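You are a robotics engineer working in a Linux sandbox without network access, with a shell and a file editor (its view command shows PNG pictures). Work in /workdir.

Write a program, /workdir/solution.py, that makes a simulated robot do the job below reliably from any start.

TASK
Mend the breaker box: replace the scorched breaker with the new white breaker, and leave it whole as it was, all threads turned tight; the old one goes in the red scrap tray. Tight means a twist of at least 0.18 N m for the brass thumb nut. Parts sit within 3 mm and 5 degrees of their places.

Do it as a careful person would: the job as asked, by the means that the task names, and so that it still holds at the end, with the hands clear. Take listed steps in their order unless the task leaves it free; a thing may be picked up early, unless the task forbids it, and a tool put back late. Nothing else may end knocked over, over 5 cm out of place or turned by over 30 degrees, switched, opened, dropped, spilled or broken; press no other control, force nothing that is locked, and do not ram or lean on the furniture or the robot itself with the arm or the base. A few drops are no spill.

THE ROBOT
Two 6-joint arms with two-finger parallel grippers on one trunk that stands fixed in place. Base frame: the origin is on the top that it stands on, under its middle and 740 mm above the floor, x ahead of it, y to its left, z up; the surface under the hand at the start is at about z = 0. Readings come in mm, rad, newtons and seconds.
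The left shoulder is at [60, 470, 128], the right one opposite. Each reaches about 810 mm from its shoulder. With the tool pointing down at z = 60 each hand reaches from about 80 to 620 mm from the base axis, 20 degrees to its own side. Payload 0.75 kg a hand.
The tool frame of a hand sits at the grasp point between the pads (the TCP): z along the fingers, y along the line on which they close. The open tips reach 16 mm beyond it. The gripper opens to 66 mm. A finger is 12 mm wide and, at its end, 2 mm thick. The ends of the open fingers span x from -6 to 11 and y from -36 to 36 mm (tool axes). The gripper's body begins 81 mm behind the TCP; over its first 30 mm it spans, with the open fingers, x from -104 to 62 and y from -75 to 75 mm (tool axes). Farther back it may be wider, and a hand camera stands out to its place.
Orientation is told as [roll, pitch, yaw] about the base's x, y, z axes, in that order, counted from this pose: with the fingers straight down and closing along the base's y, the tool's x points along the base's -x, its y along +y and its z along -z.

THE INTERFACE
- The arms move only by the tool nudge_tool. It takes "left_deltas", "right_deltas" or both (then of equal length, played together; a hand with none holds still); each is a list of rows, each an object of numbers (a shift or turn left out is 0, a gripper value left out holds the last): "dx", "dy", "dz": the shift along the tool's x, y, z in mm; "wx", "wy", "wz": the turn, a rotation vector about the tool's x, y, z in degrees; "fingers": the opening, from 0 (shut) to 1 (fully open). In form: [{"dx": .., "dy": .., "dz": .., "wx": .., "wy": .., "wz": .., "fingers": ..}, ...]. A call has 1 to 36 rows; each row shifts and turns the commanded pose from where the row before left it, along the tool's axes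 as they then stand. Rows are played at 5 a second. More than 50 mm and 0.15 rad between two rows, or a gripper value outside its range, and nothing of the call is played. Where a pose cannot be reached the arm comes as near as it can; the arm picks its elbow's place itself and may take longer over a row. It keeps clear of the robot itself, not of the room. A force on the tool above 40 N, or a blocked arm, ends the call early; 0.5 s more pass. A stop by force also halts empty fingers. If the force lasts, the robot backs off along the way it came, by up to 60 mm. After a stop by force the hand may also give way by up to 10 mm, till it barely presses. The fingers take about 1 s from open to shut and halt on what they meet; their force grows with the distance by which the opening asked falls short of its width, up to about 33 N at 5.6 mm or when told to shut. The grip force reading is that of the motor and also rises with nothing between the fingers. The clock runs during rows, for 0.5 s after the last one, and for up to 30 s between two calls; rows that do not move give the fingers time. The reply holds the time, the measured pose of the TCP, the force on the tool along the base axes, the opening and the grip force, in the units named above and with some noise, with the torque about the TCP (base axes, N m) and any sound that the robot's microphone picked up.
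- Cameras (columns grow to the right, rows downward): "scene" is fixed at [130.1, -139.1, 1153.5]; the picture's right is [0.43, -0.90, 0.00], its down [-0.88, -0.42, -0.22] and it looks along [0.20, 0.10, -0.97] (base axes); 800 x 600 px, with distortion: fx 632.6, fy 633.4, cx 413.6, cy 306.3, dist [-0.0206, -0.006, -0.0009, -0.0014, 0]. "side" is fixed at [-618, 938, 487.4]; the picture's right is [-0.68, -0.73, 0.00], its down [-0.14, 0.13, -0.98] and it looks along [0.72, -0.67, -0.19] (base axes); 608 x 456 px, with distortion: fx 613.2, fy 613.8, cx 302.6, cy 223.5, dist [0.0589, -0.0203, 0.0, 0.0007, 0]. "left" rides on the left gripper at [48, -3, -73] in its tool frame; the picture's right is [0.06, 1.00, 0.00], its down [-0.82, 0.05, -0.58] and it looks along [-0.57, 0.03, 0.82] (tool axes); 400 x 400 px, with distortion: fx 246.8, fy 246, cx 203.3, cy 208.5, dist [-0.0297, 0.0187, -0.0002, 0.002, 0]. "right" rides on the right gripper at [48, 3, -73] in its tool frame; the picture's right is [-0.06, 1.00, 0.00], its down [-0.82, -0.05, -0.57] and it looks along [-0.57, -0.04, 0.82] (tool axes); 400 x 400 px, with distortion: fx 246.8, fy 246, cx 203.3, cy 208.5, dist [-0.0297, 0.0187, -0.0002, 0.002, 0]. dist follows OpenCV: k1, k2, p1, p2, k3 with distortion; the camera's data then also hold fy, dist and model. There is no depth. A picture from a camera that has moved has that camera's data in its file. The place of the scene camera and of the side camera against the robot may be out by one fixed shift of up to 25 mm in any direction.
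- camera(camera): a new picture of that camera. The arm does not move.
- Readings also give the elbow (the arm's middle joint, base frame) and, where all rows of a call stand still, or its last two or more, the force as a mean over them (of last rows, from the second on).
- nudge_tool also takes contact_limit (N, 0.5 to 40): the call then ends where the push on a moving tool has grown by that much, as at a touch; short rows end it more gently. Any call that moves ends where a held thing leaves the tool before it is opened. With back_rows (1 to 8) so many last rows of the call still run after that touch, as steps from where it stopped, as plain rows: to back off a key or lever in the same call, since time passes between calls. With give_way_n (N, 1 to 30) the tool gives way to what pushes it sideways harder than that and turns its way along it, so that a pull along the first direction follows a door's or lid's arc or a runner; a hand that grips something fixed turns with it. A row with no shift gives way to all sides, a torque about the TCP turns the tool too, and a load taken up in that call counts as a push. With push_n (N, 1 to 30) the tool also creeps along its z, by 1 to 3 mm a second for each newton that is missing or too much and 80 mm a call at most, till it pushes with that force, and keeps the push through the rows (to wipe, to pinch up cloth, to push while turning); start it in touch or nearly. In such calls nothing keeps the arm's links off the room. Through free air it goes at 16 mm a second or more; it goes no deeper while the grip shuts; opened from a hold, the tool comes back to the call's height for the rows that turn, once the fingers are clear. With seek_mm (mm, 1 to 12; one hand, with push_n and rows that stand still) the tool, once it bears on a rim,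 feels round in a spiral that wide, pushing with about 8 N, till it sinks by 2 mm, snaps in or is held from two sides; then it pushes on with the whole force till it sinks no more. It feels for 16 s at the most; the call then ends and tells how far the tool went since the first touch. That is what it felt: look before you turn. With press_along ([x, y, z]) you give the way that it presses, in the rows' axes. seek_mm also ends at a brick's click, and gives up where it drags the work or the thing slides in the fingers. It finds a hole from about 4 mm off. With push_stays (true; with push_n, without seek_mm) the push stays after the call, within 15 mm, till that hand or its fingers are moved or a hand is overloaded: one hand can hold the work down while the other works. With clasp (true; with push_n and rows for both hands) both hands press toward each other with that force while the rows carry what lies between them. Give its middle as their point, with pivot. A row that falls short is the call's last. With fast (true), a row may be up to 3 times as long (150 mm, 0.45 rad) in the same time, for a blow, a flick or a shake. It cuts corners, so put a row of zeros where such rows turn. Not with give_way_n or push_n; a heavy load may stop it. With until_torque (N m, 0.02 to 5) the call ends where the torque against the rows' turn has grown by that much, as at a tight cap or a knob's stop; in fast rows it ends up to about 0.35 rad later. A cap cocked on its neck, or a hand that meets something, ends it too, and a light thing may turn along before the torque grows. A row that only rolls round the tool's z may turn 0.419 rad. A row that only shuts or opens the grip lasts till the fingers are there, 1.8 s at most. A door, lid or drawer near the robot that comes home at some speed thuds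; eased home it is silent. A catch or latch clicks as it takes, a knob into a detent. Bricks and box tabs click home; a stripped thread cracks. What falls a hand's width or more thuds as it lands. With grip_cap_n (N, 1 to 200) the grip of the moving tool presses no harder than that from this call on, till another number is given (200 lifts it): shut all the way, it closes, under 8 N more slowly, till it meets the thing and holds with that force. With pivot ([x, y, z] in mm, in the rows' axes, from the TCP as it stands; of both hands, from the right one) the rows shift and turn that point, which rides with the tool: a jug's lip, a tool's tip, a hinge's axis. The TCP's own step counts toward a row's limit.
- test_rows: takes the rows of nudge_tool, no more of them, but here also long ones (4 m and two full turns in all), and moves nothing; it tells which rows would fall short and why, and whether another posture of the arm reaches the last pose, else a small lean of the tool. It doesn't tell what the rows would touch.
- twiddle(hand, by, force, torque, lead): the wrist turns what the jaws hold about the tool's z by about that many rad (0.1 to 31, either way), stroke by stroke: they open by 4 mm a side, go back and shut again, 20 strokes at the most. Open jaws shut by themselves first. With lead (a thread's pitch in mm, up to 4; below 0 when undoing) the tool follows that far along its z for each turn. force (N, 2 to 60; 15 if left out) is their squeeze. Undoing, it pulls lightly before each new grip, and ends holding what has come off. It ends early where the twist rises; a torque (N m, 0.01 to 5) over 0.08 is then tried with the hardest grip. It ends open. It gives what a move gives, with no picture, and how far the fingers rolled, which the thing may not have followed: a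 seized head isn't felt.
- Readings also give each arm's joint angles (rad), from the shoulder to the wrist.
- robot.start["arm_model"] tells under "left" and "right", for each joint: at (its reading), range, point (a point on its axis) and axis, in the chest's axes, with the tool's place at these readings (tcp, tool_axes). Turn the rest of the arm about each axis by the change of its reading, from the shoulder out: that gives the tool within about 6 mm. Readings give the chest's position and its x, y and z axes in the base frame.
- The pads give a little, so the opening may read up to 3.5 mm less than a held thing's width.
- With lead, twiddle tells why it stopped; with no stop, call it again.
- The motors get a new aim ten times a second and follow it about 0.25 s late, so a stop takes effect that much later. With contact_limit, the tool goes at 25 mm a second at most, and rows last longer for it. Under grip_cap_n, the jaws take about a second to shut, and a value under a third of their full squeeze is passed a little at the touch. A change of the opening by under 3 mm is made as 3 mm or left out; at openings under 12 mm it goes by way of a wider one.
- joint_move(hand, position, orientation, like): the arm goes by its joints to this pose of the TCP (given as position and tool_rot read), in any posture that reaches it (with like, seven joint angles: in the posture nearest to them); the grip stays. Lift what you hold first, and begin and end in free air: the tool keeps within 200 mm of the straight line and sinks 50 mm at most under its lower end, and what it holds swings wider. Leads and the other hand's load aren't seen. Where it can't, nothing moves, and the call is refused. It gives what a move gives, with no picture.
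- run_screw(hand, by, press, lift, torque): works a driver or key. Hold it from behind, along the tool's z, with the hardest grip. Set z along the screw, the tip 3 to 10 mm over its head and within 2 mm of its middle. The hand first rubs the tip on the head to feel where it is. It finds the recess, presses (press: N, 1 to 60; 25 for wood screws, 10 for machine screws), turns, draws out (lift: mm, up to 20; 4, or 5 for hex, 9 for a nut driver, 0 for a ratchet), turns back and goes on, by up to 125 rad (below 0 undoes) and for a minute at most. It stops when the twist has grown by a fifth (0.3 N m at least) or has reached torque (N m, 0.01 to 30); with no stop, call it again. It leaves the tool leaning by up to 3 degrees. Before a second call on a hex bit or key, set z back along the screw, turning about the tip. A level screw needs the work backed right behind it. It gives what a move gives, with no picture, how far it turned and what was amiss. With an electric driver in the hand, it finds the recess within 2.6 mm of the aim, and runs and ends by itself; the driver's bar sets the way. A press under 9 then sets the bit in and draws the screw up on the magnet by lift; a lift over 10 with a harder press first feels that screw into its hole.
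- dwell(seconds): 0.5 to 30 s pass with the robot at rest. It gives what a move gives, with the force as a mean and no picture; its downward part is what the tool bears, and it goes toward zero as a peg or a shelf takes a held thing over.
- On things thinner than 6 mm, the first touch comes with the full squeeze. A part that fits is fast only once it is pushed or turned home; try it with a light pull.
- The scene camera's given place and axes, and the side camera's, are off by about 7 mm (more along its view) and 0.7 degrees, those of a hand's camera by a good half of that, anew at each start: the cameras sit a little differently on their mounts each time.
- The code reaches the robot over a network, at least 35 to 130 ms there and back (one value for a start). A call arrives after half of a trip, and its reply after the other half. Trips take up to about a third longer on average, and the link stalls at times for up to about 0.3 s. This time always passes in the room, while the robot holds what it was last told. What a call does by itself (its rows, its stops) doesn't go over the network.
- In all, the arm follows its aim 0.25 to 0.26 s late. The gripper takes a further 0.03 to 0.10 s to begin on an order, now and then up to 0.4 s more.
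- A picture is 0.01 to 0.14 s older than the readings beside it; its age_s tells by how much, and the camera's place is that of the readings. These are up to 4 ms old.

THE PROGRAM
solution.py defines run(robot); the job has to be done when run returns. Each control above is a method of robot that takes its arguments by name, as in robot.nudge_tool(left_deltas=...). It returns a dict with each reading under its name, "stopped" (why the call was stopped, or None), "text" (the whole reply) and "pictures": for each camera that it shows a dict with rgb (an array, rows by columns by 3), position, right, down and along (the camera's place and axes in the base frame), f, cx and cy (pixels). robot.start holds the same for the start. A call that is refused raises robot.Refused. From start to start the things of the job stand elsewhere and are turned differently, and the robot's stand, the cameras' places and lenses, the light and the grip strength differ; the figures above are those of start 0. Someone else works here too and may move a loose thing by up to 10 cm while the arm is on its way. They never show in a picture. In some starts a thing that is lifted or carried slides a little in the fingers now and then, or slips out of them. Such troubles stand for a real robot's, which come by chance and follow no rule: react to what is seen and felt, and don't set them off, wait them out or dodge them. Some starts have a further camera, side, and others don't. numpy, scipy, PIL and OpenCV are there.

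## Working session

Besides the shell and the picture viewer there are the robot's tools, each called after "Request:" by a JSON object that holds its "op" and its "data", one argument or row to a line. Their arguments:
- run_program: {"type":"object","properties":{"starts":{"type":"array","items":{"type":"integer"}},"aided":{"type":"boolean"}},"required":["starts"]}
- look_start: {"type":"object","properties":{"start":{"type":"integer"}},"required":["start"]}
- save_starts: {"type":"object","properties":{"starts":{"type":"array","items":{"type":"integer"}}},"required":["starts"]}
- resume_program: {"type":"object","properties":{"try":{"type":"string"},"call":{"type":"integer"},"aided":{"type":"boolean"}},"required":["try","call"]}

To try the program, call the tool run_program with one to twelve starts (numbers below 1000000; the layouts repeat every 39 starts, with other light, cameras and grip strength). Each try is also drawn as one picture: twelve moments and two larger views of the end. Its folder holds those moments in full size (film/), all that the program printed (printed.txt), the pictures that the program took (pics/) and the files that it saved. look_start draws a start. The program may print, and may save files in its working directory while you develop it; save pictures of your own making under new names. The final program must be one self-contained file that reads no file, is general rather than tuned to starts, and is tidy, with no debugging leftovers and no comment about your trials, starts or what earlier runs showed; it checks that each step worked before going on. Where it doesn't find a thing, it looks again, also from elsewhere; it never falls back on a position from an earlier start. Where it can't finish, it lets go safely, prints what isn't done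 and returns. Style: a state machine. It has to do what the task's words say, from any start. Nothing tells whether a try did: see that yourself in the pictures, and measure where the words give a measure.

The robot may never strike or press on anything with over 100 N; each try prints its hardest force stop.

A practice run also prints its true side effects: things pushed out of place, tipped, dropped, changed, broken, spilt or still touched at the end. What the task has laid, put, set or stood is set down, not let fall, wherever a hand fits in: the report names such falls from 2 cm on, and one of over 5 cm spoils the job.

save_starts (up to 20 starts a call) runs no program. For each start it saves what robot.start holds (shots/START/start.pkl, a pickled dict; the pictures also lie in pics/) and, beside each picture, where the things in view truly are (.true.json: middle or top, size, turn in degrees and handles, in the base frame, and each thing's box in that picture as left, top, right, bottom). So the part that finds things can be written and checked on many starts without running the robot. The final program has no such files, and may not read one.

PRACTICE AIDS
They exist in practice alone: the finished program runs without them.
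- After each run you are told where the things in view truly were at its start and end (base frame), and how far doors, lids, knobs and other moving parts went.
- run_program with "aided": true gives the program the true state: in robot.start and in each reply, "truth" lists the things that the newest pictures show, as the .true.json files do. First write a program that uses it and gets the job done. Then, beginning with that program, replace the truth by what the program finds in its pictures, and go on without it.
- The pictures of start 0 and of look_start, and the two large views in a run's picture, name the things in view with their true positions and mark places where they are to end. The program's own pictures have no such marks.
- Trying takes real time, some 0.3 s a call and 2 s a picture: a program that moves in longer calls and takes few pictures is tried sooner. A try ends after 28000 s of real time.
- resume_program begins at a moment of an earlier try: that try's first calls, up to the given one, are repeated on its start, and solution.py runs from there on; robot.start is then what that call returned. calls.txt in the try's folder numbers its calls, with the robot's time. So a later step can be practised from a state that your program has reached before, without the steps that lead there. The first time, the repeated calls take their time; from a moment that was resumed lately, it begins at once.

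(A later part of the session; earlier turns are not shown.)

```bash
cd /workdir; ls; ls dev dev/old runs; wc -l dev/*.py; cat dev/head.py dev/geom.py
```

```text
__pycache__
dev
pics
runs
shots
solution.py
start0
tmp
dev:
ba.py
bx.sh
dv.py
e1.py
e2.py
e3.py
e4.py
e5.py
fing.py
geom.py
hand.py
harness.py
head.py
job0.py
kin0.py
lg.py
lib0.py
mont.py
old
params.pkl
parts.py
pm.py
rec.py
vis.py
xl.py

dev/old:
ba.py
dv.py
e1.py
e2.py
e3.py
e4.py
e5.py
fing.py
geom.py
hand.py
harness.py
head.py
job0.py
kin0.py
lg.py
lib0.py
mont.py
parts.py
pm.py
rec.py
vis.py
xl.py

runs:
003_start0
004_start1
004_start2
004_start5
005_start2
006_start2
006_start3
006_start7
007_start2
008_start2
009_start2
010_start2
011_start2
012_start2
013_start2
014_start1
014_start5
014_start7
015_start7
016_start7
017_start7
   36 dev/ba.py
   32 dev/dv.py
   13 dev/e1.py
   36 dev/e2.py
   21 dev/e3.py
   12 dev/e4.py
   18 dev/e5.py
   68 dev/fing.py
  103 dev/geom.py
  320 dev/hand.py
   24 dev/harness.py
   16 dev/head.py
  174 dev/job0.py
   21 dev/kin0.py
   10 dev/lg.py
   42 dev/lib0.py
   13 dev/mont.py
  205 dev/parts.py
   35 dev/pm.py
   11 dev/rec.py
  321 dev/vis.py
   34 dev/xl.py
 1565 total
"""Replace the scorched breaker in the breaker box.

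The thumb nuts, the cover and the busbar come off and are parked, the scorched breaker goes into the scrap tray, and
the box is built up again round the new breaker.  The arms are soft, so every close move is corrected by the hand's
camera, which fits edge models of the parts to its pictures.  The state machine is the class Job at the end.
"""
import collections
import functools
import itertools
import math

import cv2
import numpy as np
from scipy.optimize import least_squares
from scipy.spatial.transform import Rotation

# --------------------------------------------------------------------------
# Poses are 4 x 4 matrices in mm.  A twist is [shift, rotation vector].
# --------------------------------------------------------------------------
TOOL_DOWN = np.diag([-1.0, 1.0, -1.0])
inv = np.linalg.inv


def pose(place=(0, 0, 0), axes=None):
    T = np.eye(4)
    T[:3, 3] = place
    if axes is not None:
        T[:3, :3] = axes
    return T


def turn(vector):
    return Rotation.from_rotvec(vector).as_matrix()


def turn_vector(axes):
    return Rotation.from_matrix(axes).as_rotvec()


def turned(x=0.0, y=0.0, z=0.0):
    """A pure turn, by a rotation vector in degrees."""
    return pose(axes=turn(np.radians((x, y, z))))


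def flat(x, y, z, yaw=0.0):
    """Pose of a level thing; yaw in degrees."""
    return pose((x, y, z)) @ turned(z=yaw)


def hand_pose(x, y, z, yaw):
    """Tool pose with the fingers down."""
    return flat(x, y, z, yaw) @ pose(axes=TOOL_DOWN)


def apply(T, points):
    return np.asarray(points, float) @ T[:3, :3].T + T[:3, 3]


def from_twist(v):
    return pose(v[:3], turn(v[3:]))


def to_twist(T):
    return np.r_[T[:3, 3], turn_vector(T[:3, :3])]


def raised(T, height):
    return pose((0, 0, height)) @ T


def backed(T, distance):
    """A tool pose drawn back along its fingers."""
    return T @ pose((0, 0, -distance))


def swung(T, point, vector):
    """T turned about a point by a rotation vector, both in the frame that T is given in."""
    return pose(point, turn(vector)) @ pose(-np.asarray(point, float)) @ T


def yaw_of(T):
    return math.degrees(math.atan2(T[1, 0] - T[0, 1], T[0, 0] + T[1, 1]))


def hand_yaw(T):
    return yaw_of(T @ pose(axes=TOOL_DOWN))


def tilt_of(T):
    return math.degrees(math.acos(np.clip(T[2, 2], -1, 1)))


def hand_tilt(T):
    return 180 - tilt_of(T)


def apart(one, other):
    """Distance and angle in degrees between two poses."""
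    twist = to_twist(inv(one) @ other)
    return np.linalg.norm(twist[:3]), math.degrees(np.linalg.norm(twist[3:]))


def wrap(degrees):
    return (degrees + 180) % 360 - 180


def spread(shift, angle):
    """Standard deviations of a twist, from mm and degrees."""
    return np.r_[np.broadcast_to(shift, 3), np.radians(np.broadcast_to(angle, 3))]


def unit(vectors):
    return vectors / np.maximum(np.linalg.norm(vectors, axis=-1, keepdims=True), 1e-9)


def lattice(*ranges):
    return np.array(list(itertools.product(*ranges)), float)
```

```bash
cd /workdir; cat dev/vis.py
```

```text
# --------------------------------------------------------------------------
# Seeing: colours tell where a thing may be, its edges tell how it lies.
# --------------------------------------------------------------------------
TEAL, TABLE = (75, 110, 113), (186, 169, 145)          # the board and the table top


class Solid:
    """A rigid thing of blocks (x0, x1, y0, y1, z0, z1, colour) and upright drums (x, y, r, z0, z1, colour)."""

    def __init__(self, blocks=(), drums=()):
        self.drums = list(drums)
        self.low = np.array([block[0:6:2] for block in blocks], float).reshape(-1, 3)
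        self.high = np.array([block[1:6:2] for block in blocks], float).reshape(-1, 3)
        self.colours = np.array([piece[-1] for piece in (*blocks, *drums)], float)
        self.hulls, points, tangents = [], [], []
        for low, high in zip(self.low, self.high):
            self.hulls.append(lattice(*zip(low, high)))
            for axis, length in enumerate(high - low):
                count = int(length / min(3.0, 1.0 + length / 12)) if length > 2.5 else 0
                for corner in ((0, 0), (0, 1), (1, 0), (1, 1)):
                    edge = np.tile(np.where(np.insert(corner, axis, 0), high, low), (count, 1))
                    edge[:, axis] += length * (np.arange(count) + 0.5) / max(count, 1)
                    points.append(edge)
                    tangents.append(np.tile(np.eye(3)[axis], (count, 1)))
        for x, y, radius, z0, z1, _ in drums:
            angle = np.linspace(0, 2 * math.pi, 48 if radius > 5.5 else 12, endpoint=False)
            for z in (z0, z1):
                points.append(np.c_[x + radius * np.cos(angle), y + radius * np.sin(angle), np.full(len(angle), z)])
                tangents.append(np.c_[-np.sin(angle), np.cos(angle), np.zeros(len(angle))])
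            self.hulls.append(np.vstack(points[-2:]))
        self.points, self.tangents = np.vstack(points), np.vstack(tangents)

    def cast(self, eye, rays):
        """For each ray: its parameter at the first hit (inf for none), and the colour and the normal there."""
        rays = np.where(np.abs(rays) < 1e-9, 1e-9, rays)
        one, other = (self.low - eye) / rays[:, None], (self.high - eye) / rays[:, None]
        enter, leave = np.minimum(one, other), np.maximum(one, other).min(2)
        normals, enter = [-np.eye(3)[enter.argmax(2)] * np.sign(rays)[:, None]], enter.max(2)
        hits = [np.where((enter < leave) & (enter > 0), enter, np.inf)]
        for x, y, radius, z0, z1, _ in self.drums:
            offset = eye[:2] - (x, y)
            a, b = (rays[:, :2] ** 2).sum(1), rays[:, :2] @ offset
            square = b * b - a * (offset @ offset - radius ** 2)
            root = np.sqrt(np.maximum(square, 0))
            one, other = (z0 - eye[2]) / rays[:, 2], (z1 - eye[2]) / rays[:, 2]
            cap, wall = np.minimum(one, other), (-b - root) / a
            enter, leave = np.maximum(cap, wall), np.minimum(np.maximum(one, other), (-b + root) / a)
            hits.append(np.where((square > 0) & (enter < leave) & (enter > 0), enter, np.inf)[:, None])
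            outward = np.c_[unit(offset + wall[:, None] * rays[:, :2]), np.zeros(len(rays))]
            normals.append(np.where((cap > wall)[:, None], -np.sign(rays) * (0, 0, 1), outward)[:, None])
        hits = np.hstack(hits)
        row, first = np.arange(len(rays)), hits.argmin(1)
        return hits[row, first], self.colours[first], np.hstack(normals)[row, first]


class Group:
    """Several (solid, pose) that act as one solid."""

    def __init__(self, placed):
        self.placed = list(placed)

    def points(self):
        return np.vstack([apply(T, solid.points) for solid, T in self.placed])

    def tangents(self):
        return np.vstack([solid.tangents @ T[:3, :3].T for solid, T in self.placed])

    def hulls(self):
        return [apply(T, hull) for solid, T in self.placed for hull in solid.hulls]

    def colours(self):
        return [colour for solid, _ in self.placed for colour in solid.colours]

    def cast(self, eye, rays):
        near, colour, normal = np.full(len(rays), np.inf), np.zeros((len(rays), 3)), np.zeros((len(rays), 3))
        for solid, T in self.placed:
            hit, paint, facing = solid.cast(apply(inv(T), eye), rays @ T[:3, :3])
            nearer = hit < near
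            near[nearer], colour[nearer], normal[nearer] = hit[nearer], paint[nearer], facing[nearer] @ T[:3, :3].T
        return near, colour, normal


def chroma(rgb):
    rgb = np.asarray(rgb, np.float32) + 8
    return np.log(rgb[..., 0::2] / rgb[..., 1:2])


def tinted(tints, colour, slack=0.0):
    """Which of these chromas pass for a colour; strong colours vary more."""
    wanted = chroma(colour)
    return np.linalg.norm(tints - wanted, axis=-1) < 0.075 + 0.3 * np.linalg.norm(wanted) + slack


class View:
    """One picture with the pose of its camera; free marks the pixels that the hand does not hide."""

    def __init__(self, picture, camera=None):
        self.smooth = cv2.GaussianBlur(picture["rgb"].astype(np.float32), (0, 0), 0.6)
        self.focal = np.array([picture["f"], picture.get("fy", picture["f"])])
        self.centre = np.array([picture["cx"], picture["cy"]])
        self.dist = np.array(picture.get("dist", np.zeros(5)), float)
        axes = Rotation.from_matrix(np.array([picture[k] for k in ("right", "down", "along")]).T).as_matrix()
        self.camera = pose(picture["position"], axes) if camera is None else camera
        self.free = np.zeros(self.smooth.shape[:2], np.uint8)
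        self.free[4:-4, 4:-4] = 1

    @property
    def eye(self):
        return self.camera[:3, 3]

    def project(self, points):
        local = apply(inv(self.camera), points)
        x, y = np.clip(local[:, :2] / np.maximum(local[:, 2:], 1.0), -2, 2).T
        k1, k2, p1, p2 = self.dist[:4]
        square = x * x + y * y
        gain = 1 + k1 * square + k2 * square ** 2
        bent = np.c_[x * gain + 2 * p1 * x * y + p2 * (square + 2 * x * x),
                     y * gain + 2 * p2 * x * y + p1 * (square + 2 * y * y)]
        return np.where(local[:, 2:] > 5, bent * self.focal + self.centre, -1000.0)

    def ray(self, pixel):
        matrix = np.array([[self.focal[0], 0, self.centre[0]], [0, self.focal[1], self.centre[1]], [0, 0, 1]])
        plane = cv2.undistortPoints(np.asarray(pixel, float).reshape(1, 1, 2), matrix, self.dist).ravel()
        return self.camera[:3, :3] @ np.r_[plane, 1.0]

    def pixels_per_mm(self, point):
        return self.focal[0] / np.linalg.norm(point - self.eye)

    def read(self, image, pixels):
        """The values of an image of the picture's size; 0 outside of it."""
        column, row = np.round(pixels).astype(int).T
        inside = (column >= 0) & (row >= 0) & (column < image.shape[1]) & (row < image.shape[0])
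        return image[row * inside, column * inside] * inside

    def shadow(self, hulls, margin=0):
        """The pixels that these convex hulls cover, and a margin round them."""
        covered = np.zeros_like(self.free)
        for hull in hulls:
            pixels = self.project(hull)
            pixels = pixels[pixels[:, 0] > -1000]
            if len(pixels) > 2:
                cv2.fillConvexPoly(covered, cv2.convexHull(np.round(pixels).astype(np.int32)), 1)
        return cv2.dilate(covered, np.ones((2 * margin + 1,) * 2, np.uint8)) > 0

    def balanced(self):
        """Chroma and brightness without the camera's cast and exposure, going by the board and the table."""
        tints, light = chroma(cv2.GaussianBlur(self.smooth, (0, 0), 0.8)), self.smooth.mean(2)
        usable = (self.free > 0) & (light > 40)
        counts = np.histogram2d(*tints[usable].T, bins=np.linspace(-0.81, 0.81, 82))[0]
        counts = np.sqrt(cv2.GaussianBlur(counts, (0, 0), 1.5))
        casts = lattice(range(-10, 11), range(-10, 11)).astype(int)
        score = sum(weight * counts[tuple((casts + np.round(chroma(colour) / 0.02).astype(int) + 40).T)]
                    for colour, weight in ((TEAL, 1.0), (TABLE, 0.7), ((200, 200, 200), 0.4)))
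        tints = tints - 0.02 * casts[(score * (1 - (casts ** 2).sum(1) / 500)).argmax()]
        gains = np.concatenate([light[usable & tinted(tints, colour)] / np.mean(colour) for colour in (TEAL, TABLE)])
        return tints, light / (np.percentile(gains, 65) if len(gains) else 1.0)

    def shows(self, colour, slack=0.0):
        tints, light = self.balanced
        return tinted(tints, colour, slack) & (light > np.mean(colour) * (0.62 if np.ptp(colour) < 20 else 0.3))

    def colours_at(self, pixels):
        pixels = pixels.astype(np.float32)
        return cv2.remap(self.smooth, pixels[..., 0], pixels[..., 1], cv2.INTER_LINEAR,
                         borderMode=cv2.BORDER_REPLICATE)

    def normals(self, points, tangents):
        pixels = self.project(points)
        along = unit(self.project(points + 0.1 * tangents) - pixels)
        return pixels, along[:, ::-1] * (1, -1)

    def steps(self, pixels, normals, reach):
        """Colour steps across the edges: offsets along the normals, the step and the mean brightness there."""
        offsets = np.arange(-reach - 1, reach + 1.01, 0.5)
        line = pixels[:, None] + offsets[:, None] * normals[:, None]
        along = (normals[:, ::-1] * (1, -1))[:, None]
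        profile = sum(self.colours_at(line + k * along) for k in (-1.2, 0, 1.2)) / 3
        return offsets[1:-1], profile[:, 2:] - profile[:, :-2], profile[:, 1:-1].mean(2)


class Outline:
    """Those edge points of a solid that a view should show, with the colour step expected across each."""

    def __init__(self, view, solid, T, others=(), most=2500):
        scene = Group([(solid, T), *others])
        points, tangents = apply(T, solid.points), solid.tangents @ T[:3, :3].T
        index = np.flatnonzero(view.read(view.free, view.project(points)))
        index = index[::len(index) // most + 1]
        rays = points[index] - view.eye
        index = index[scene.cast(view.eye, rays)[0] > 1 - 0.25 / np.linalg.norm(rays, axis=1)]
        rays = points[index] - view.eye
        distance = np.linalg.norm(rays, axis=1)
        across = np.cross(tangents[index], unit(rays))
        clear = np.linalg.norm(across, axis=1) > 0.3
        across = unit(across) * 1.3 * distance[:, None] / view.focal[0]
        near, colour, normal = map(np.array, zip(*(scene.cast(view.eye, rays + k * across) for k in (-1, 1))))
        colour[np.isinf(near)], normal[np.isinf(near)] = TABLE, (0, 0, 1)
        step = colour[1] - colour[0]
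        lit = np.diff(colour * (0.6 + 0.4 * np.maximum(normal[..., 2:], 0)), axis=0)[0]
        gap = np.ptp(np.minimum(near, 9), axis=0) * distance
        keep = clear & ((np.linalg.norm(step, axis=1) > 45) | ((normal[0] * normal[1]).sum(1) < 0.7) | (gap > 12))
        index = index[keep]
        self.points, self.tangents = solid.points[index], solid.tangents[index]
        pixels, normals = view.normals(points[index], tangents[index])
        side = np.sign(((view.project(points[index] + across[keep]) - pixels) * normals).sum(1))
        self.sure = ((np.linalg.norm(lit, axis=1) > 60) & ((step * lit).sum(1) >= 0))[keep]
        self.step = unit(lit[keep]) * (side * self.sure)[:, None]

    def place(self, view, T):
        return view.normals(apply(T, self.points), self.tangents @ T[:3, :3].T)

    def edges(self, view, T, reach):
        """Up to three picture edges near each point: pixels, normals, their offsets and their worth."""
        pixels, normals = self.place(view, T)
        offsets, steps, brightness = view.steps(pixels, normals, reach)
        size = np.linalg.norm(steps, axis=2)
        agrees = (steps * self.step[:, None]).sum(2) / np.maximum(size, 1e-6)
        gain = np.where(self.sure[:, None], np.clip(0.6 + agrees, 0, 1), 0.8) / (brightness + 40)
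        before, here, after = size[:, :-2], size[:, 1:-1], size[:, 2:]
        worth = np.clip((here * gain[:, 1:-1] - 0.02) / 0.08, 0, 1) * ((here >= before) & (here > after))
        best = np.argsort(-worth * (1 + here / 1000) * (1 - 0.3 * np.abs(offsets[1:-1]) / reach), axis=1)[:, :3]
        place = offsets[1:-1] + 0.25 * (before - after) / np.minimum(before - 2 * here + after, -1e-6)
        return pixels, normals, np.take_along_axis(place, best, 1), np.take_along_axis(worth, best, 1)


Fit = collections.namedtuple("Fit", "pose share count")   # count edge points were found, this share of those expected
PROBES = np.diag(spread(0.01, 0.005))


def merit(found):
    return found.share * found.count / (found.count + 25)


def fit(view, solid, T, doubt, others=(), pivot=None, reaches=(8, 5, 3, 2)):
    """Refine the pose T of a solid, which is right within doubt: a twist about the pivot, or about itself."""
    pivot = T if pivot is None else pivot
    carried, twist = inv(pivot) @ T, np.zeros(6)
    for reach in reaches:
        outline = Outline(view, solid, T, others)
        if len(outline.points) < 10:
            return Fit(T, 0.0, 0)
        pixels, normals, offsets, worth = outline.edges(view, T, reach)

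        def moved(v):
            return ((view.project(apply(pivot @ from_twist(v) @ carried, outline.points)) - pixels) * normals).sum(1)

        slope = np.stack([(moved(twist + probe) - moved(twist)) / probe.sum() for probe in PROBES], 1)
        for width in np.geomspace(0.6 * reach, max(0.2 * reach, 0.6), 5):
            misses = offsets - moved(twist)[:, None]
            weights = worth / (1 + (misses / width) ** 2) ** 2
            row, choice = np.arange(len(misses)), weights.argmax(1)
            miss, weight = misses[row, choice], weights[row, choice] / (1.5 * width) ** 2
            normal = slope.T @ (slope * weight[:, None]) + np.diag(doubt ** -2.0)
            twist = twist + np.linalg.solve(normal, slope.T @ (weight * miss) - twist / doubt ** 2)
        T = pivot @ from_twist(twist) @ carried
    found = (np.abs(miss) < 0.9) & (worth[row, choice] > 0.1)
    return Fit(T, found.mean(), int(found.sum()))


def search(view, solid, guesses, reach, others, slack):
    """Slide guessed poses, turned wrong by up to slack degrees, over the picture by up to reach mm.

    Gives (score, pose, middle of its outline, shift in pixels) for each, the best first.
    """
    points = apply(guesses[0], solid.points)
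    scale = view.pixels_per_mm(points.mean(0))
    coarse = np.clip(scale * np.linalg.norm(points.std(0)) * math.radians(slack) / 1.6, 1.0, 5.0)
    small = cv2.resize(cv2.GaussianBlur(view.smooth, (0, 0), coarse), None, fx=1 / coarse, fy=1 / coarse)
    free = cv2.resize(view.free.astype(np.float32), small.shape[1::-1], interpolation=cv2.INTER_AREA) > 0.99
    gain = (free / (small.mean(2) + 40))[..., None].astype(np.float32)
    span = int(min(reach * scale, 130) / coarse) + 1
    slopes = [np.pad(cv2.Sobel(small, cv2.CV_32F, *order) * gain / 8, ((span + 1,) * 2, (span + 1,) * 2, (0, 0)))
              for order in ((1, 0), (0, 1))]
    results = []
    for T in guesses:
        outline = Outline(view, solid, T, others, most=600)
        if len(outline.points) < 10:
            continue
        pixels, normals = outline.place(view, T)
        score = np.zeros((2 * span + 1,) * 2, np.float32)
        for pixel, normal, sure, wanted in zip(pixels, normals.astype(np.float32), outline.sure, outline.step):
            column, row = np.round((pixel + 0.5) / coarse + 0.5).astype(int)
            window = np.s_[row:row + 2 * span + 1, column:column + 2 * span + 1]
            step = normal[0] * slopes[0][window] + normal[1] * slopes[1][window]
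            score += np.clip(step @ wanted.astype(np.float32), -0.02, 0.05) if sure else 0.5 * np.minimum(np.abs(step).max(2), 0.05)
        shift = (np.array(np.unravel_index(score.argmax(), score.shape))[::-1] - span) * coarse
        results.append((score.max() / (len(pixels) + 20), T, apply(T, outline.points).mean(0), shift))
    return sorted(results, key=lambda result: -result[0])


def align(view, solid, guesses, doubt, reach, others=(), pivot=None, slack=3.0, keep=2):
    """The best fit that begins from any of the guesses, each slid to where it matches the picture."""
    best = Fit(guesses[0], 0.0, 0)
    for _, T, middle, shift in search(view, solid, guesses, reach, others, slack)[:keep]:
        about = T if pivot is None else pivot
        local, twist = apply(inv(about), [middle]), np.zeros(6)
        wanted = view.project([middle])[0] + shift
        for _ in range(3):
            at = np.array([view.project(apply(about @ from_twist(twist + v), local))[0] for v in (np.zeros(6), *PROBES)])
            slope = ((at[1:] - at[0]) / PROBES.sum(1)[:, None]).T * doubt
            twist = twist + doubt * np.linalg.lstsq(slope, wanted - at[0], rcond=None)[0]
        T = about @ from_twist(twist) @ inv(about) @ T
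        found = fit(view, solid, T, doubt, others, pivot, (12, 8, 5, 3, 2))
        best = max(best, fit(view, solid, found.pose, doubt, others, pivot, (4, 2)), key=merit)
    return best


def track(view, solid, T, doubt, reach, others=(), pivot=None, turns=((0, 0, 0),)):
    """Fit a solid near T, unless it fits clearly better slid by up to reach mm and turned by one of the turns."""
    near = fit(view, solid, T, doubt, others, pivot)
    about = T if pivot is None else pivot
    guesses = [about @ turned(*each) @ inv(about) @ T for each in turns]
    far = align(view, solid, guesses, doubt, reach, others, pivot)
    return far if merit(far) > merit(near) + 0.06 else near
```

```bash
cd /workdir; cat dev/parts.py
```

```text
# --------------------------------------------------------------------------
# The things, in mm.  Box frame: origin on the table under the middle of the
# case, x toward the busbar, y along the row of breakers.
# --------------------------------------------------------------------------
GREY, WHITE, CREAM, SLATE = (195, 195, 195), (215, 215, 215), (215, 210, 175), (130, 130, 135)
RED, GREEN, BLUE, BLACK = (200, 55, 55), (55, 125, 60), (45, 80, 160), (50, 50, 50)
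BROWN, WOOD, REDWOOD, BEAM = (95, 70, 45), (95, 55, 30), (135, 75, 50), (205, 170, 120)
BRASS, BORE, STEEL, ORANGE, SCRAP_RED = (190, 143, 50), (85, 65, 25), (165, 165, 165), (190, 90, 34), (150, 47, 42)
BOARD_TOP, BOARD_FRONT, TRAY_FLOOR = 12.0, -125.0, 4.0
PADS = np.array([3.0, 0.0, 10.5])                      # the middle of the pads in the tool frame


def breaker(body, mark):
    blocks = [(-40, 40, -17.5, 17.5, 0, 43.8, body), (-22.3, 22.3, -17.5, 17.5, 43.8, 66.2, body),
              (-11.8, -4.1, -15, 15, 66.2, 72.6, mark)]
    stripe = [] if mark == BLACK else [(16.1, 19.9, -16.2, 16.2, 66.2, 66.3, mark)]
    return Solid(blocks + stripe, [(31.2, y, 2.6, 43.8, 43.9, BLACK) for y in (-9, 9)])


COVER = Solid([(-72, -24, -102, 102, 27, 30, GREY), (24, 72, -102, 102, 27, 30, GREY),
               (-24, 24, 55.5, 102, 27, 30, GREY), (-24, 24, -102, -55.5, 27, 30, GREY),
               (-72, -70.5, -102, 102, 0, 27, GREY), (70.5, 72, -102, 102, 0, 27, GREY),
               (-70.5, 70.5, 100.5, 102, 0, 27, GREY), (-70.5, 70.5, -102, -100.5, 0, 27, GREY),
               (24.4, 50.4, -59.2, 59.2, 30, 45.2, GREY), (-54.3, -45.4, -24.2, 24.2, 30, 48, GREY)])
NUT = Solid(drums=[(0, 0, 12.5, 3.4, 15.9, BRASS), (0, 0, 7.4, 0, 3.4, BRASS), (0, 0, 2.9, -0.05, 15.95, BORE)])
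BUSBAR = Solid([(-6.3, 6.5, -52.9, 52.9, 8, 13, ORANGE), (-1.1, 6.45, -19.6, 19.6, 13, 27.2, ORANGE)],
               [(0, y, 1.2, 0, 8, ORANGE) for y in (-45, -27, -9, 9, 27, 45)])
CASE = Group([(Solid([(61.5, 69.8, -99.7, 99.7, 12, 41.6, REDWOOD), (-69.8, -61.5, -99.7, 99.7, 12, 41.6, REDWOOD),
                      (-61.5, 61.5, 91.2, 99.7, 12, 41.6, REDWOOD), (-61.5, 61.5, -99.7, -91.2, 12, 41.6, REDWOOD),
                      (-61.5, 61.5, -91.2, 91.2, 12, 19, WOOD),
                      (-61, 61, 71.1, 91, 19, 68.6, BEAM), (-61, 61, -91, -71.1, 19, 68.6, BEAM)],
                     [(0, y, 2.1, 68.6, 90, STEEL) for y in (-81, 81)]), pose()),
              (breaker(SLATE, RED), pose((0, 36, 20))), (breaker(CREAM, GREEN), pose((0, -36, 20)))])
TRAY = Solid([(-60, 60, -60, 60, 0, TRAY_FLOOR, SCRAP_RED)]
             + [(x, x + 5, -65, 65, 0, 35, SCRAP_RED) for x in (-65, 60)]
             + [(-60, 60, y, y + 5, 0, 35, SCRAP_RED) for y in (-65, 60)])
BOARD = Solid([(BOARD_FRONT, 205, -400, 400, 0, BOARD_TOP, TEAL)])
CLEATS = Solid([(-81, 81, -26, 26, 12, 22, BEAM), (-26, 26, -111, 111, 12, 22, BEAM)])
BEYOND_BOARD = Solid([(192 + 30 * k, 420, -600, 600, 0, 38 + 42 * k, BLACK) for k in range(5)]
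                     + [(-125, 420, 408, 600, 0, 90, BLACK)])
ROBOT_FEET = Solid(drums=[(0, 0, 52, 0, 60, BLACK), (0, 0, 30, 0, 900, BLACK)]
                   + [(20, y, 110, 0, 200, BLACK) for y in (-470, 470)])

Grip = collections.namedtuple("Grip", "pose width lean fitting")     # pose: the tool's, in the frame of the part


def grips_at(point, yaws, width, most_lean, fitting=True):
    """Ways to take a part with the pads at a point; the fitting ones serve to put it into the box."""
    leans = np.arange(-most_lean, most_lean + 1, 4)
    return [Grip(hand_pose(*point, yaw) @ turned(y=lean) @ pose(-PADS), width, lean, fitting and abs(lean) <= 12)
            for yaw in yaws for lean in leans]


class Thing:
    """Something to be found.  Its lyings are the ways it can rest, the proper one first."""

    def __init__(self, name, solid, colours, lyings=((0, 0),), period=360):
        self.name, self.solid, self.colours, self.period = name, solid, colours, period
        self.corners = np.vstack(solid.hulls)
        low, high = self.corners.min(0), self.corners.max(0)
        self.middle, self.size = (low + high) / 2, high - low
        self.shell = lattice(*(np.linspace(a, b, int((b - a) / 9) + 2) for a, b in zip(low, high)))
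        self.lyings = [self.rested(turned(*each)) for each in lyings]
        self.place = None                              # its pose while it lies about and is not lost
        self.last_seen = None                          # the point at which to begin a search

    def rested(self, T):
        """T, shifted to rest on the origin."""
        return pose(-np.r_[apply(T, self.middle)[:2], apply(T, self.corners)[:, 2].min()]) @ T


class Part(Thing):
    """A part of the box.  Entry: the height over its home at which it meets the others; push: to get it home."""

    def __init__(self, name, solid, colours, lyings, home, grips, yaws, entry, push=0, side="right", seated=True):
        super().__init__(name, solid, colours, lyings)
        self.home, self.grips, self.yaws, self.entry, self.push, self.side = pose(home), grips, yaws, entry, push, side
        self.is_nut = solid is NUT
        self.seat = self.home if seated else None      # its pose in the box frame while it is in the box
        self.astray = False                            # it lies where it was not put
        self.done = False
        self.wound = 0.0                               # degrees that a nut was screwed down


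def make_nut(side, y, yaw):
    grips = grips_at((0, 0, 10), range(0, 360, 30), 24.5, 180)
    return Part(side + " thumb nut", NUT, (BRASS, WHITE), ((0, 0), (0, 90), (0, 180)), (0, y, 73), grips, (yaw,), 17, side=side)


def make_breaker(name, body, mark, seated):
    grips = grips_at((0, 0, 54.5), (90, -90), 44.5, 60)
    for x in (-22, 22):
        grips += grips_at((x, 0, 25), (0, 180), 35.0, 180, fitting=False)
    lyings = ((0, 0), (90, 0), (-90, 0), (0, 90), (0, -90))
    return Part(name, breaker(body, mark), (body,), lyings, (0, 0, 20), grips, (90, -90), 72.6, 23, seated=seated)


def make_cover():
    return Part("cover", COVER, (GREY,), ((0, 0),), (0, 0, 43), grips_at((-49.85, 0, 40), (90, -90), 9.0, 12), (90,), 23)


def make_busbar():
    grips = grips_at((3, 0, 23), (0, 180), 39.0, 64)
    return Part("busbar", BUSBAR, (ORANGE,), ((0, 0), (0, 90), (0, -110)), (31.2, 0, 56), grips, (0,), 8, 23)


class Relief:
    """The heights of things over the table, spread sideways by a margin."""
    CELL, CORNER, SHAPE = 2.0, np.array([-200.0, -720.0]), (480, 720)

    def __init__(self, placed, margin=0.0):
        self.heights = np.zeros(self.SHAPE, np.float32)
        for hull in sorted(Group(placed).hulls, key=lambda hull: hull[:, 2].max()):
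            cv2.fillConvexPoly(self.heights, cv2.convexHull(self.cells(hull)[:, ::-1].copy()), float(hull[:, 2].max()))
        width = 2 * round(margin / self.CELL) + 1
        self.heights = cv2.dilate(self.heights, cv2.getStructuringElement(cv2.MORPH_ELLIPSE, (width, width)))

    def cells(self, points):
        return np.round((points[:, :2] - self.CORNER) / self.CELL).astype(np.int32)

    def at(self, points):
        return self.heights[tuple(np.clip(self.cells(points), 0, np.subtract(self.SHAPE, 1)).T)]

    def room(self, points):
        """How far these points could go down."""
        return (points[:, 2] - self.at(points)).min()


class Bench:
    """What is known of the things on the table."""
    AREA = ((30, 535), (-500, 500))                    # where things are looked for
    LYING_DOUBT = spread((10, 10, 4), (5, 5, 8))

    def __init__(self):
        self.nuts = [make_nut("left", 81, -90), make_nut("right", -81, 90)]
        self.cover, self.busbar = make_cover(), make_busbar()
        self.old, self.new = make_breaker("scorched breaker", BROWN, BLACK, True), make_breaker("new breaker", WHITE, BLUE, False)
        self.parts = [*self.nuts, self.cover, self.busbar, self.old, self.new]
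        self.tray = Thing("scrap tray", TRAY, (SCRAP_RED,), period=90)
        self.case = Thing("breaker box", self.assembly(), (GREY,))
        self.case.lyings = [raised(pose(), -BOARD_TOP)]
        self.strangers = []                            # (solid, pose) of unknown things that were seen in the way

    @property
    def box(self):
        return self.case.place

    def assembly(self, without=None):
        return Group([(CASE, pose())] + [(p.solid, p.seat) for p in self.parts if p.seat is not None and p is not without])

    def loose(self, without=None):
        return [(t.solid, t.place) for t in (self.tray, *self.parts) if t.place is not None and t is not without]

    def scene(self, without=None):
        """All that is known to be in sight, as (solid, pose)."""
        if self.box is None:
            return [(BOARD, pose((320, 0, 0)))]
        return [(BOARD, self.box), (self.assembly(without), self.box)] + self.loose(without)

    def relief(self, margin=0.0, without=None):
        fixed = [] if self.box is None else [(CLEATS, self.box), (BEYOND_BOARD, self.box), (ROBOT_FEET, pose())]
        return Relief(self.scene(without) + fixed + self.strangers, margin)

    def patches(self, view, thing, others):
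        """Pixels at which a patch of the thing's colour and size shows that is no known thing, the likeliest first."""
        known, found = Group(others), []
        level = BOARD_TOP + thing.size[2] / 2
        scale = view.focal[0] / (view.eye[2] - level) * 0.85
        blur = max(1.5, 0.22 * thing.size.max() * scale)
        for rank, colour in enumerate(thing.colours):
            alike = [hull for hull, paint in zip(known.hulls, known.colours) if tinted(chroma(paint), colour, 0.05)]
            mask = view.shows(colour) & (view.free > 0) & ~view.shadow(alike, 2 + round(3 * scale))
            mask = cv2.morphologyEx(mask.astype(np.float32), cv2.MORPH_OPEN, np.ones((2 + round(2 * scale),) * 2))
            density = cv2.GaussianBlur(mask, (0, 0), blur) - 0.7 * cv2.GaussianBlur(mask, (0, 0), 2.5 * blur)
            peaks = (density == cv2.dilate(density, np.ones((int(2 * blur) + 3,) * 2))) & (density > 0.04)
            for row, column in np.argwhere(peaks):
                ray = view.ray((column, row))
                x, y, _ = view.eye + ray * (level - view.eye[2]) / min(ray[2], -1e-3)
                if self.AREA[0][0] < x < self.AREA[0][1] and self.AREA[1][0] < y < self.AREA[1][1]:
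                    found.append((rank - density[row, column], (column, row)))
        return [pixel for _, pixel in sorted(found)]

    @staticmethod
    def support(view, pixel, height, relief):
        """The point that bears a thing whose middle, so high above it, is seen at this pixel."""
        ray = view.ray(pixel)
        points = view.eye + ray * ((np.arange(100, -1, -1.0) + height - view.eye[2]) / ray[2])[:, None] - (0, 0, height)
        return points[np.argmax(points[:, 2] <= relief.at(points) + 0.01)]

    def detect(self, view, thing, carried=()):
        """The best fit of a thing anywhere in a view, lying in any of its ways."""
        others, relief = self.scene(thing) + list(carried), self.relief(without=thing)
        best, reach = Fit(None, 0.0, 0), 12 + 0.3 * thing.size.max()
        for pixel in self.patches(view, thing, others)[:3]:
            for lying in thing.lyings:
                point = self.support(view, pixel, apply(lying, thing.middle)[2], relief)
                round_one = thing.solid is NUT and abs(lying[2, 2]) > 0.9
                guesses = [flat(*point, yaw) @ lying for yaw in range(0, 1 if round_one else thing.period, 12)]
                found = align(view, thing.solid, guesses, self.LYING_DOUBT, reach, others, flat(*point), slack=6, keep=3)
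                best = max(best, found, key=merit)
            if merit(best) > 0.6:
                break
        return best
```

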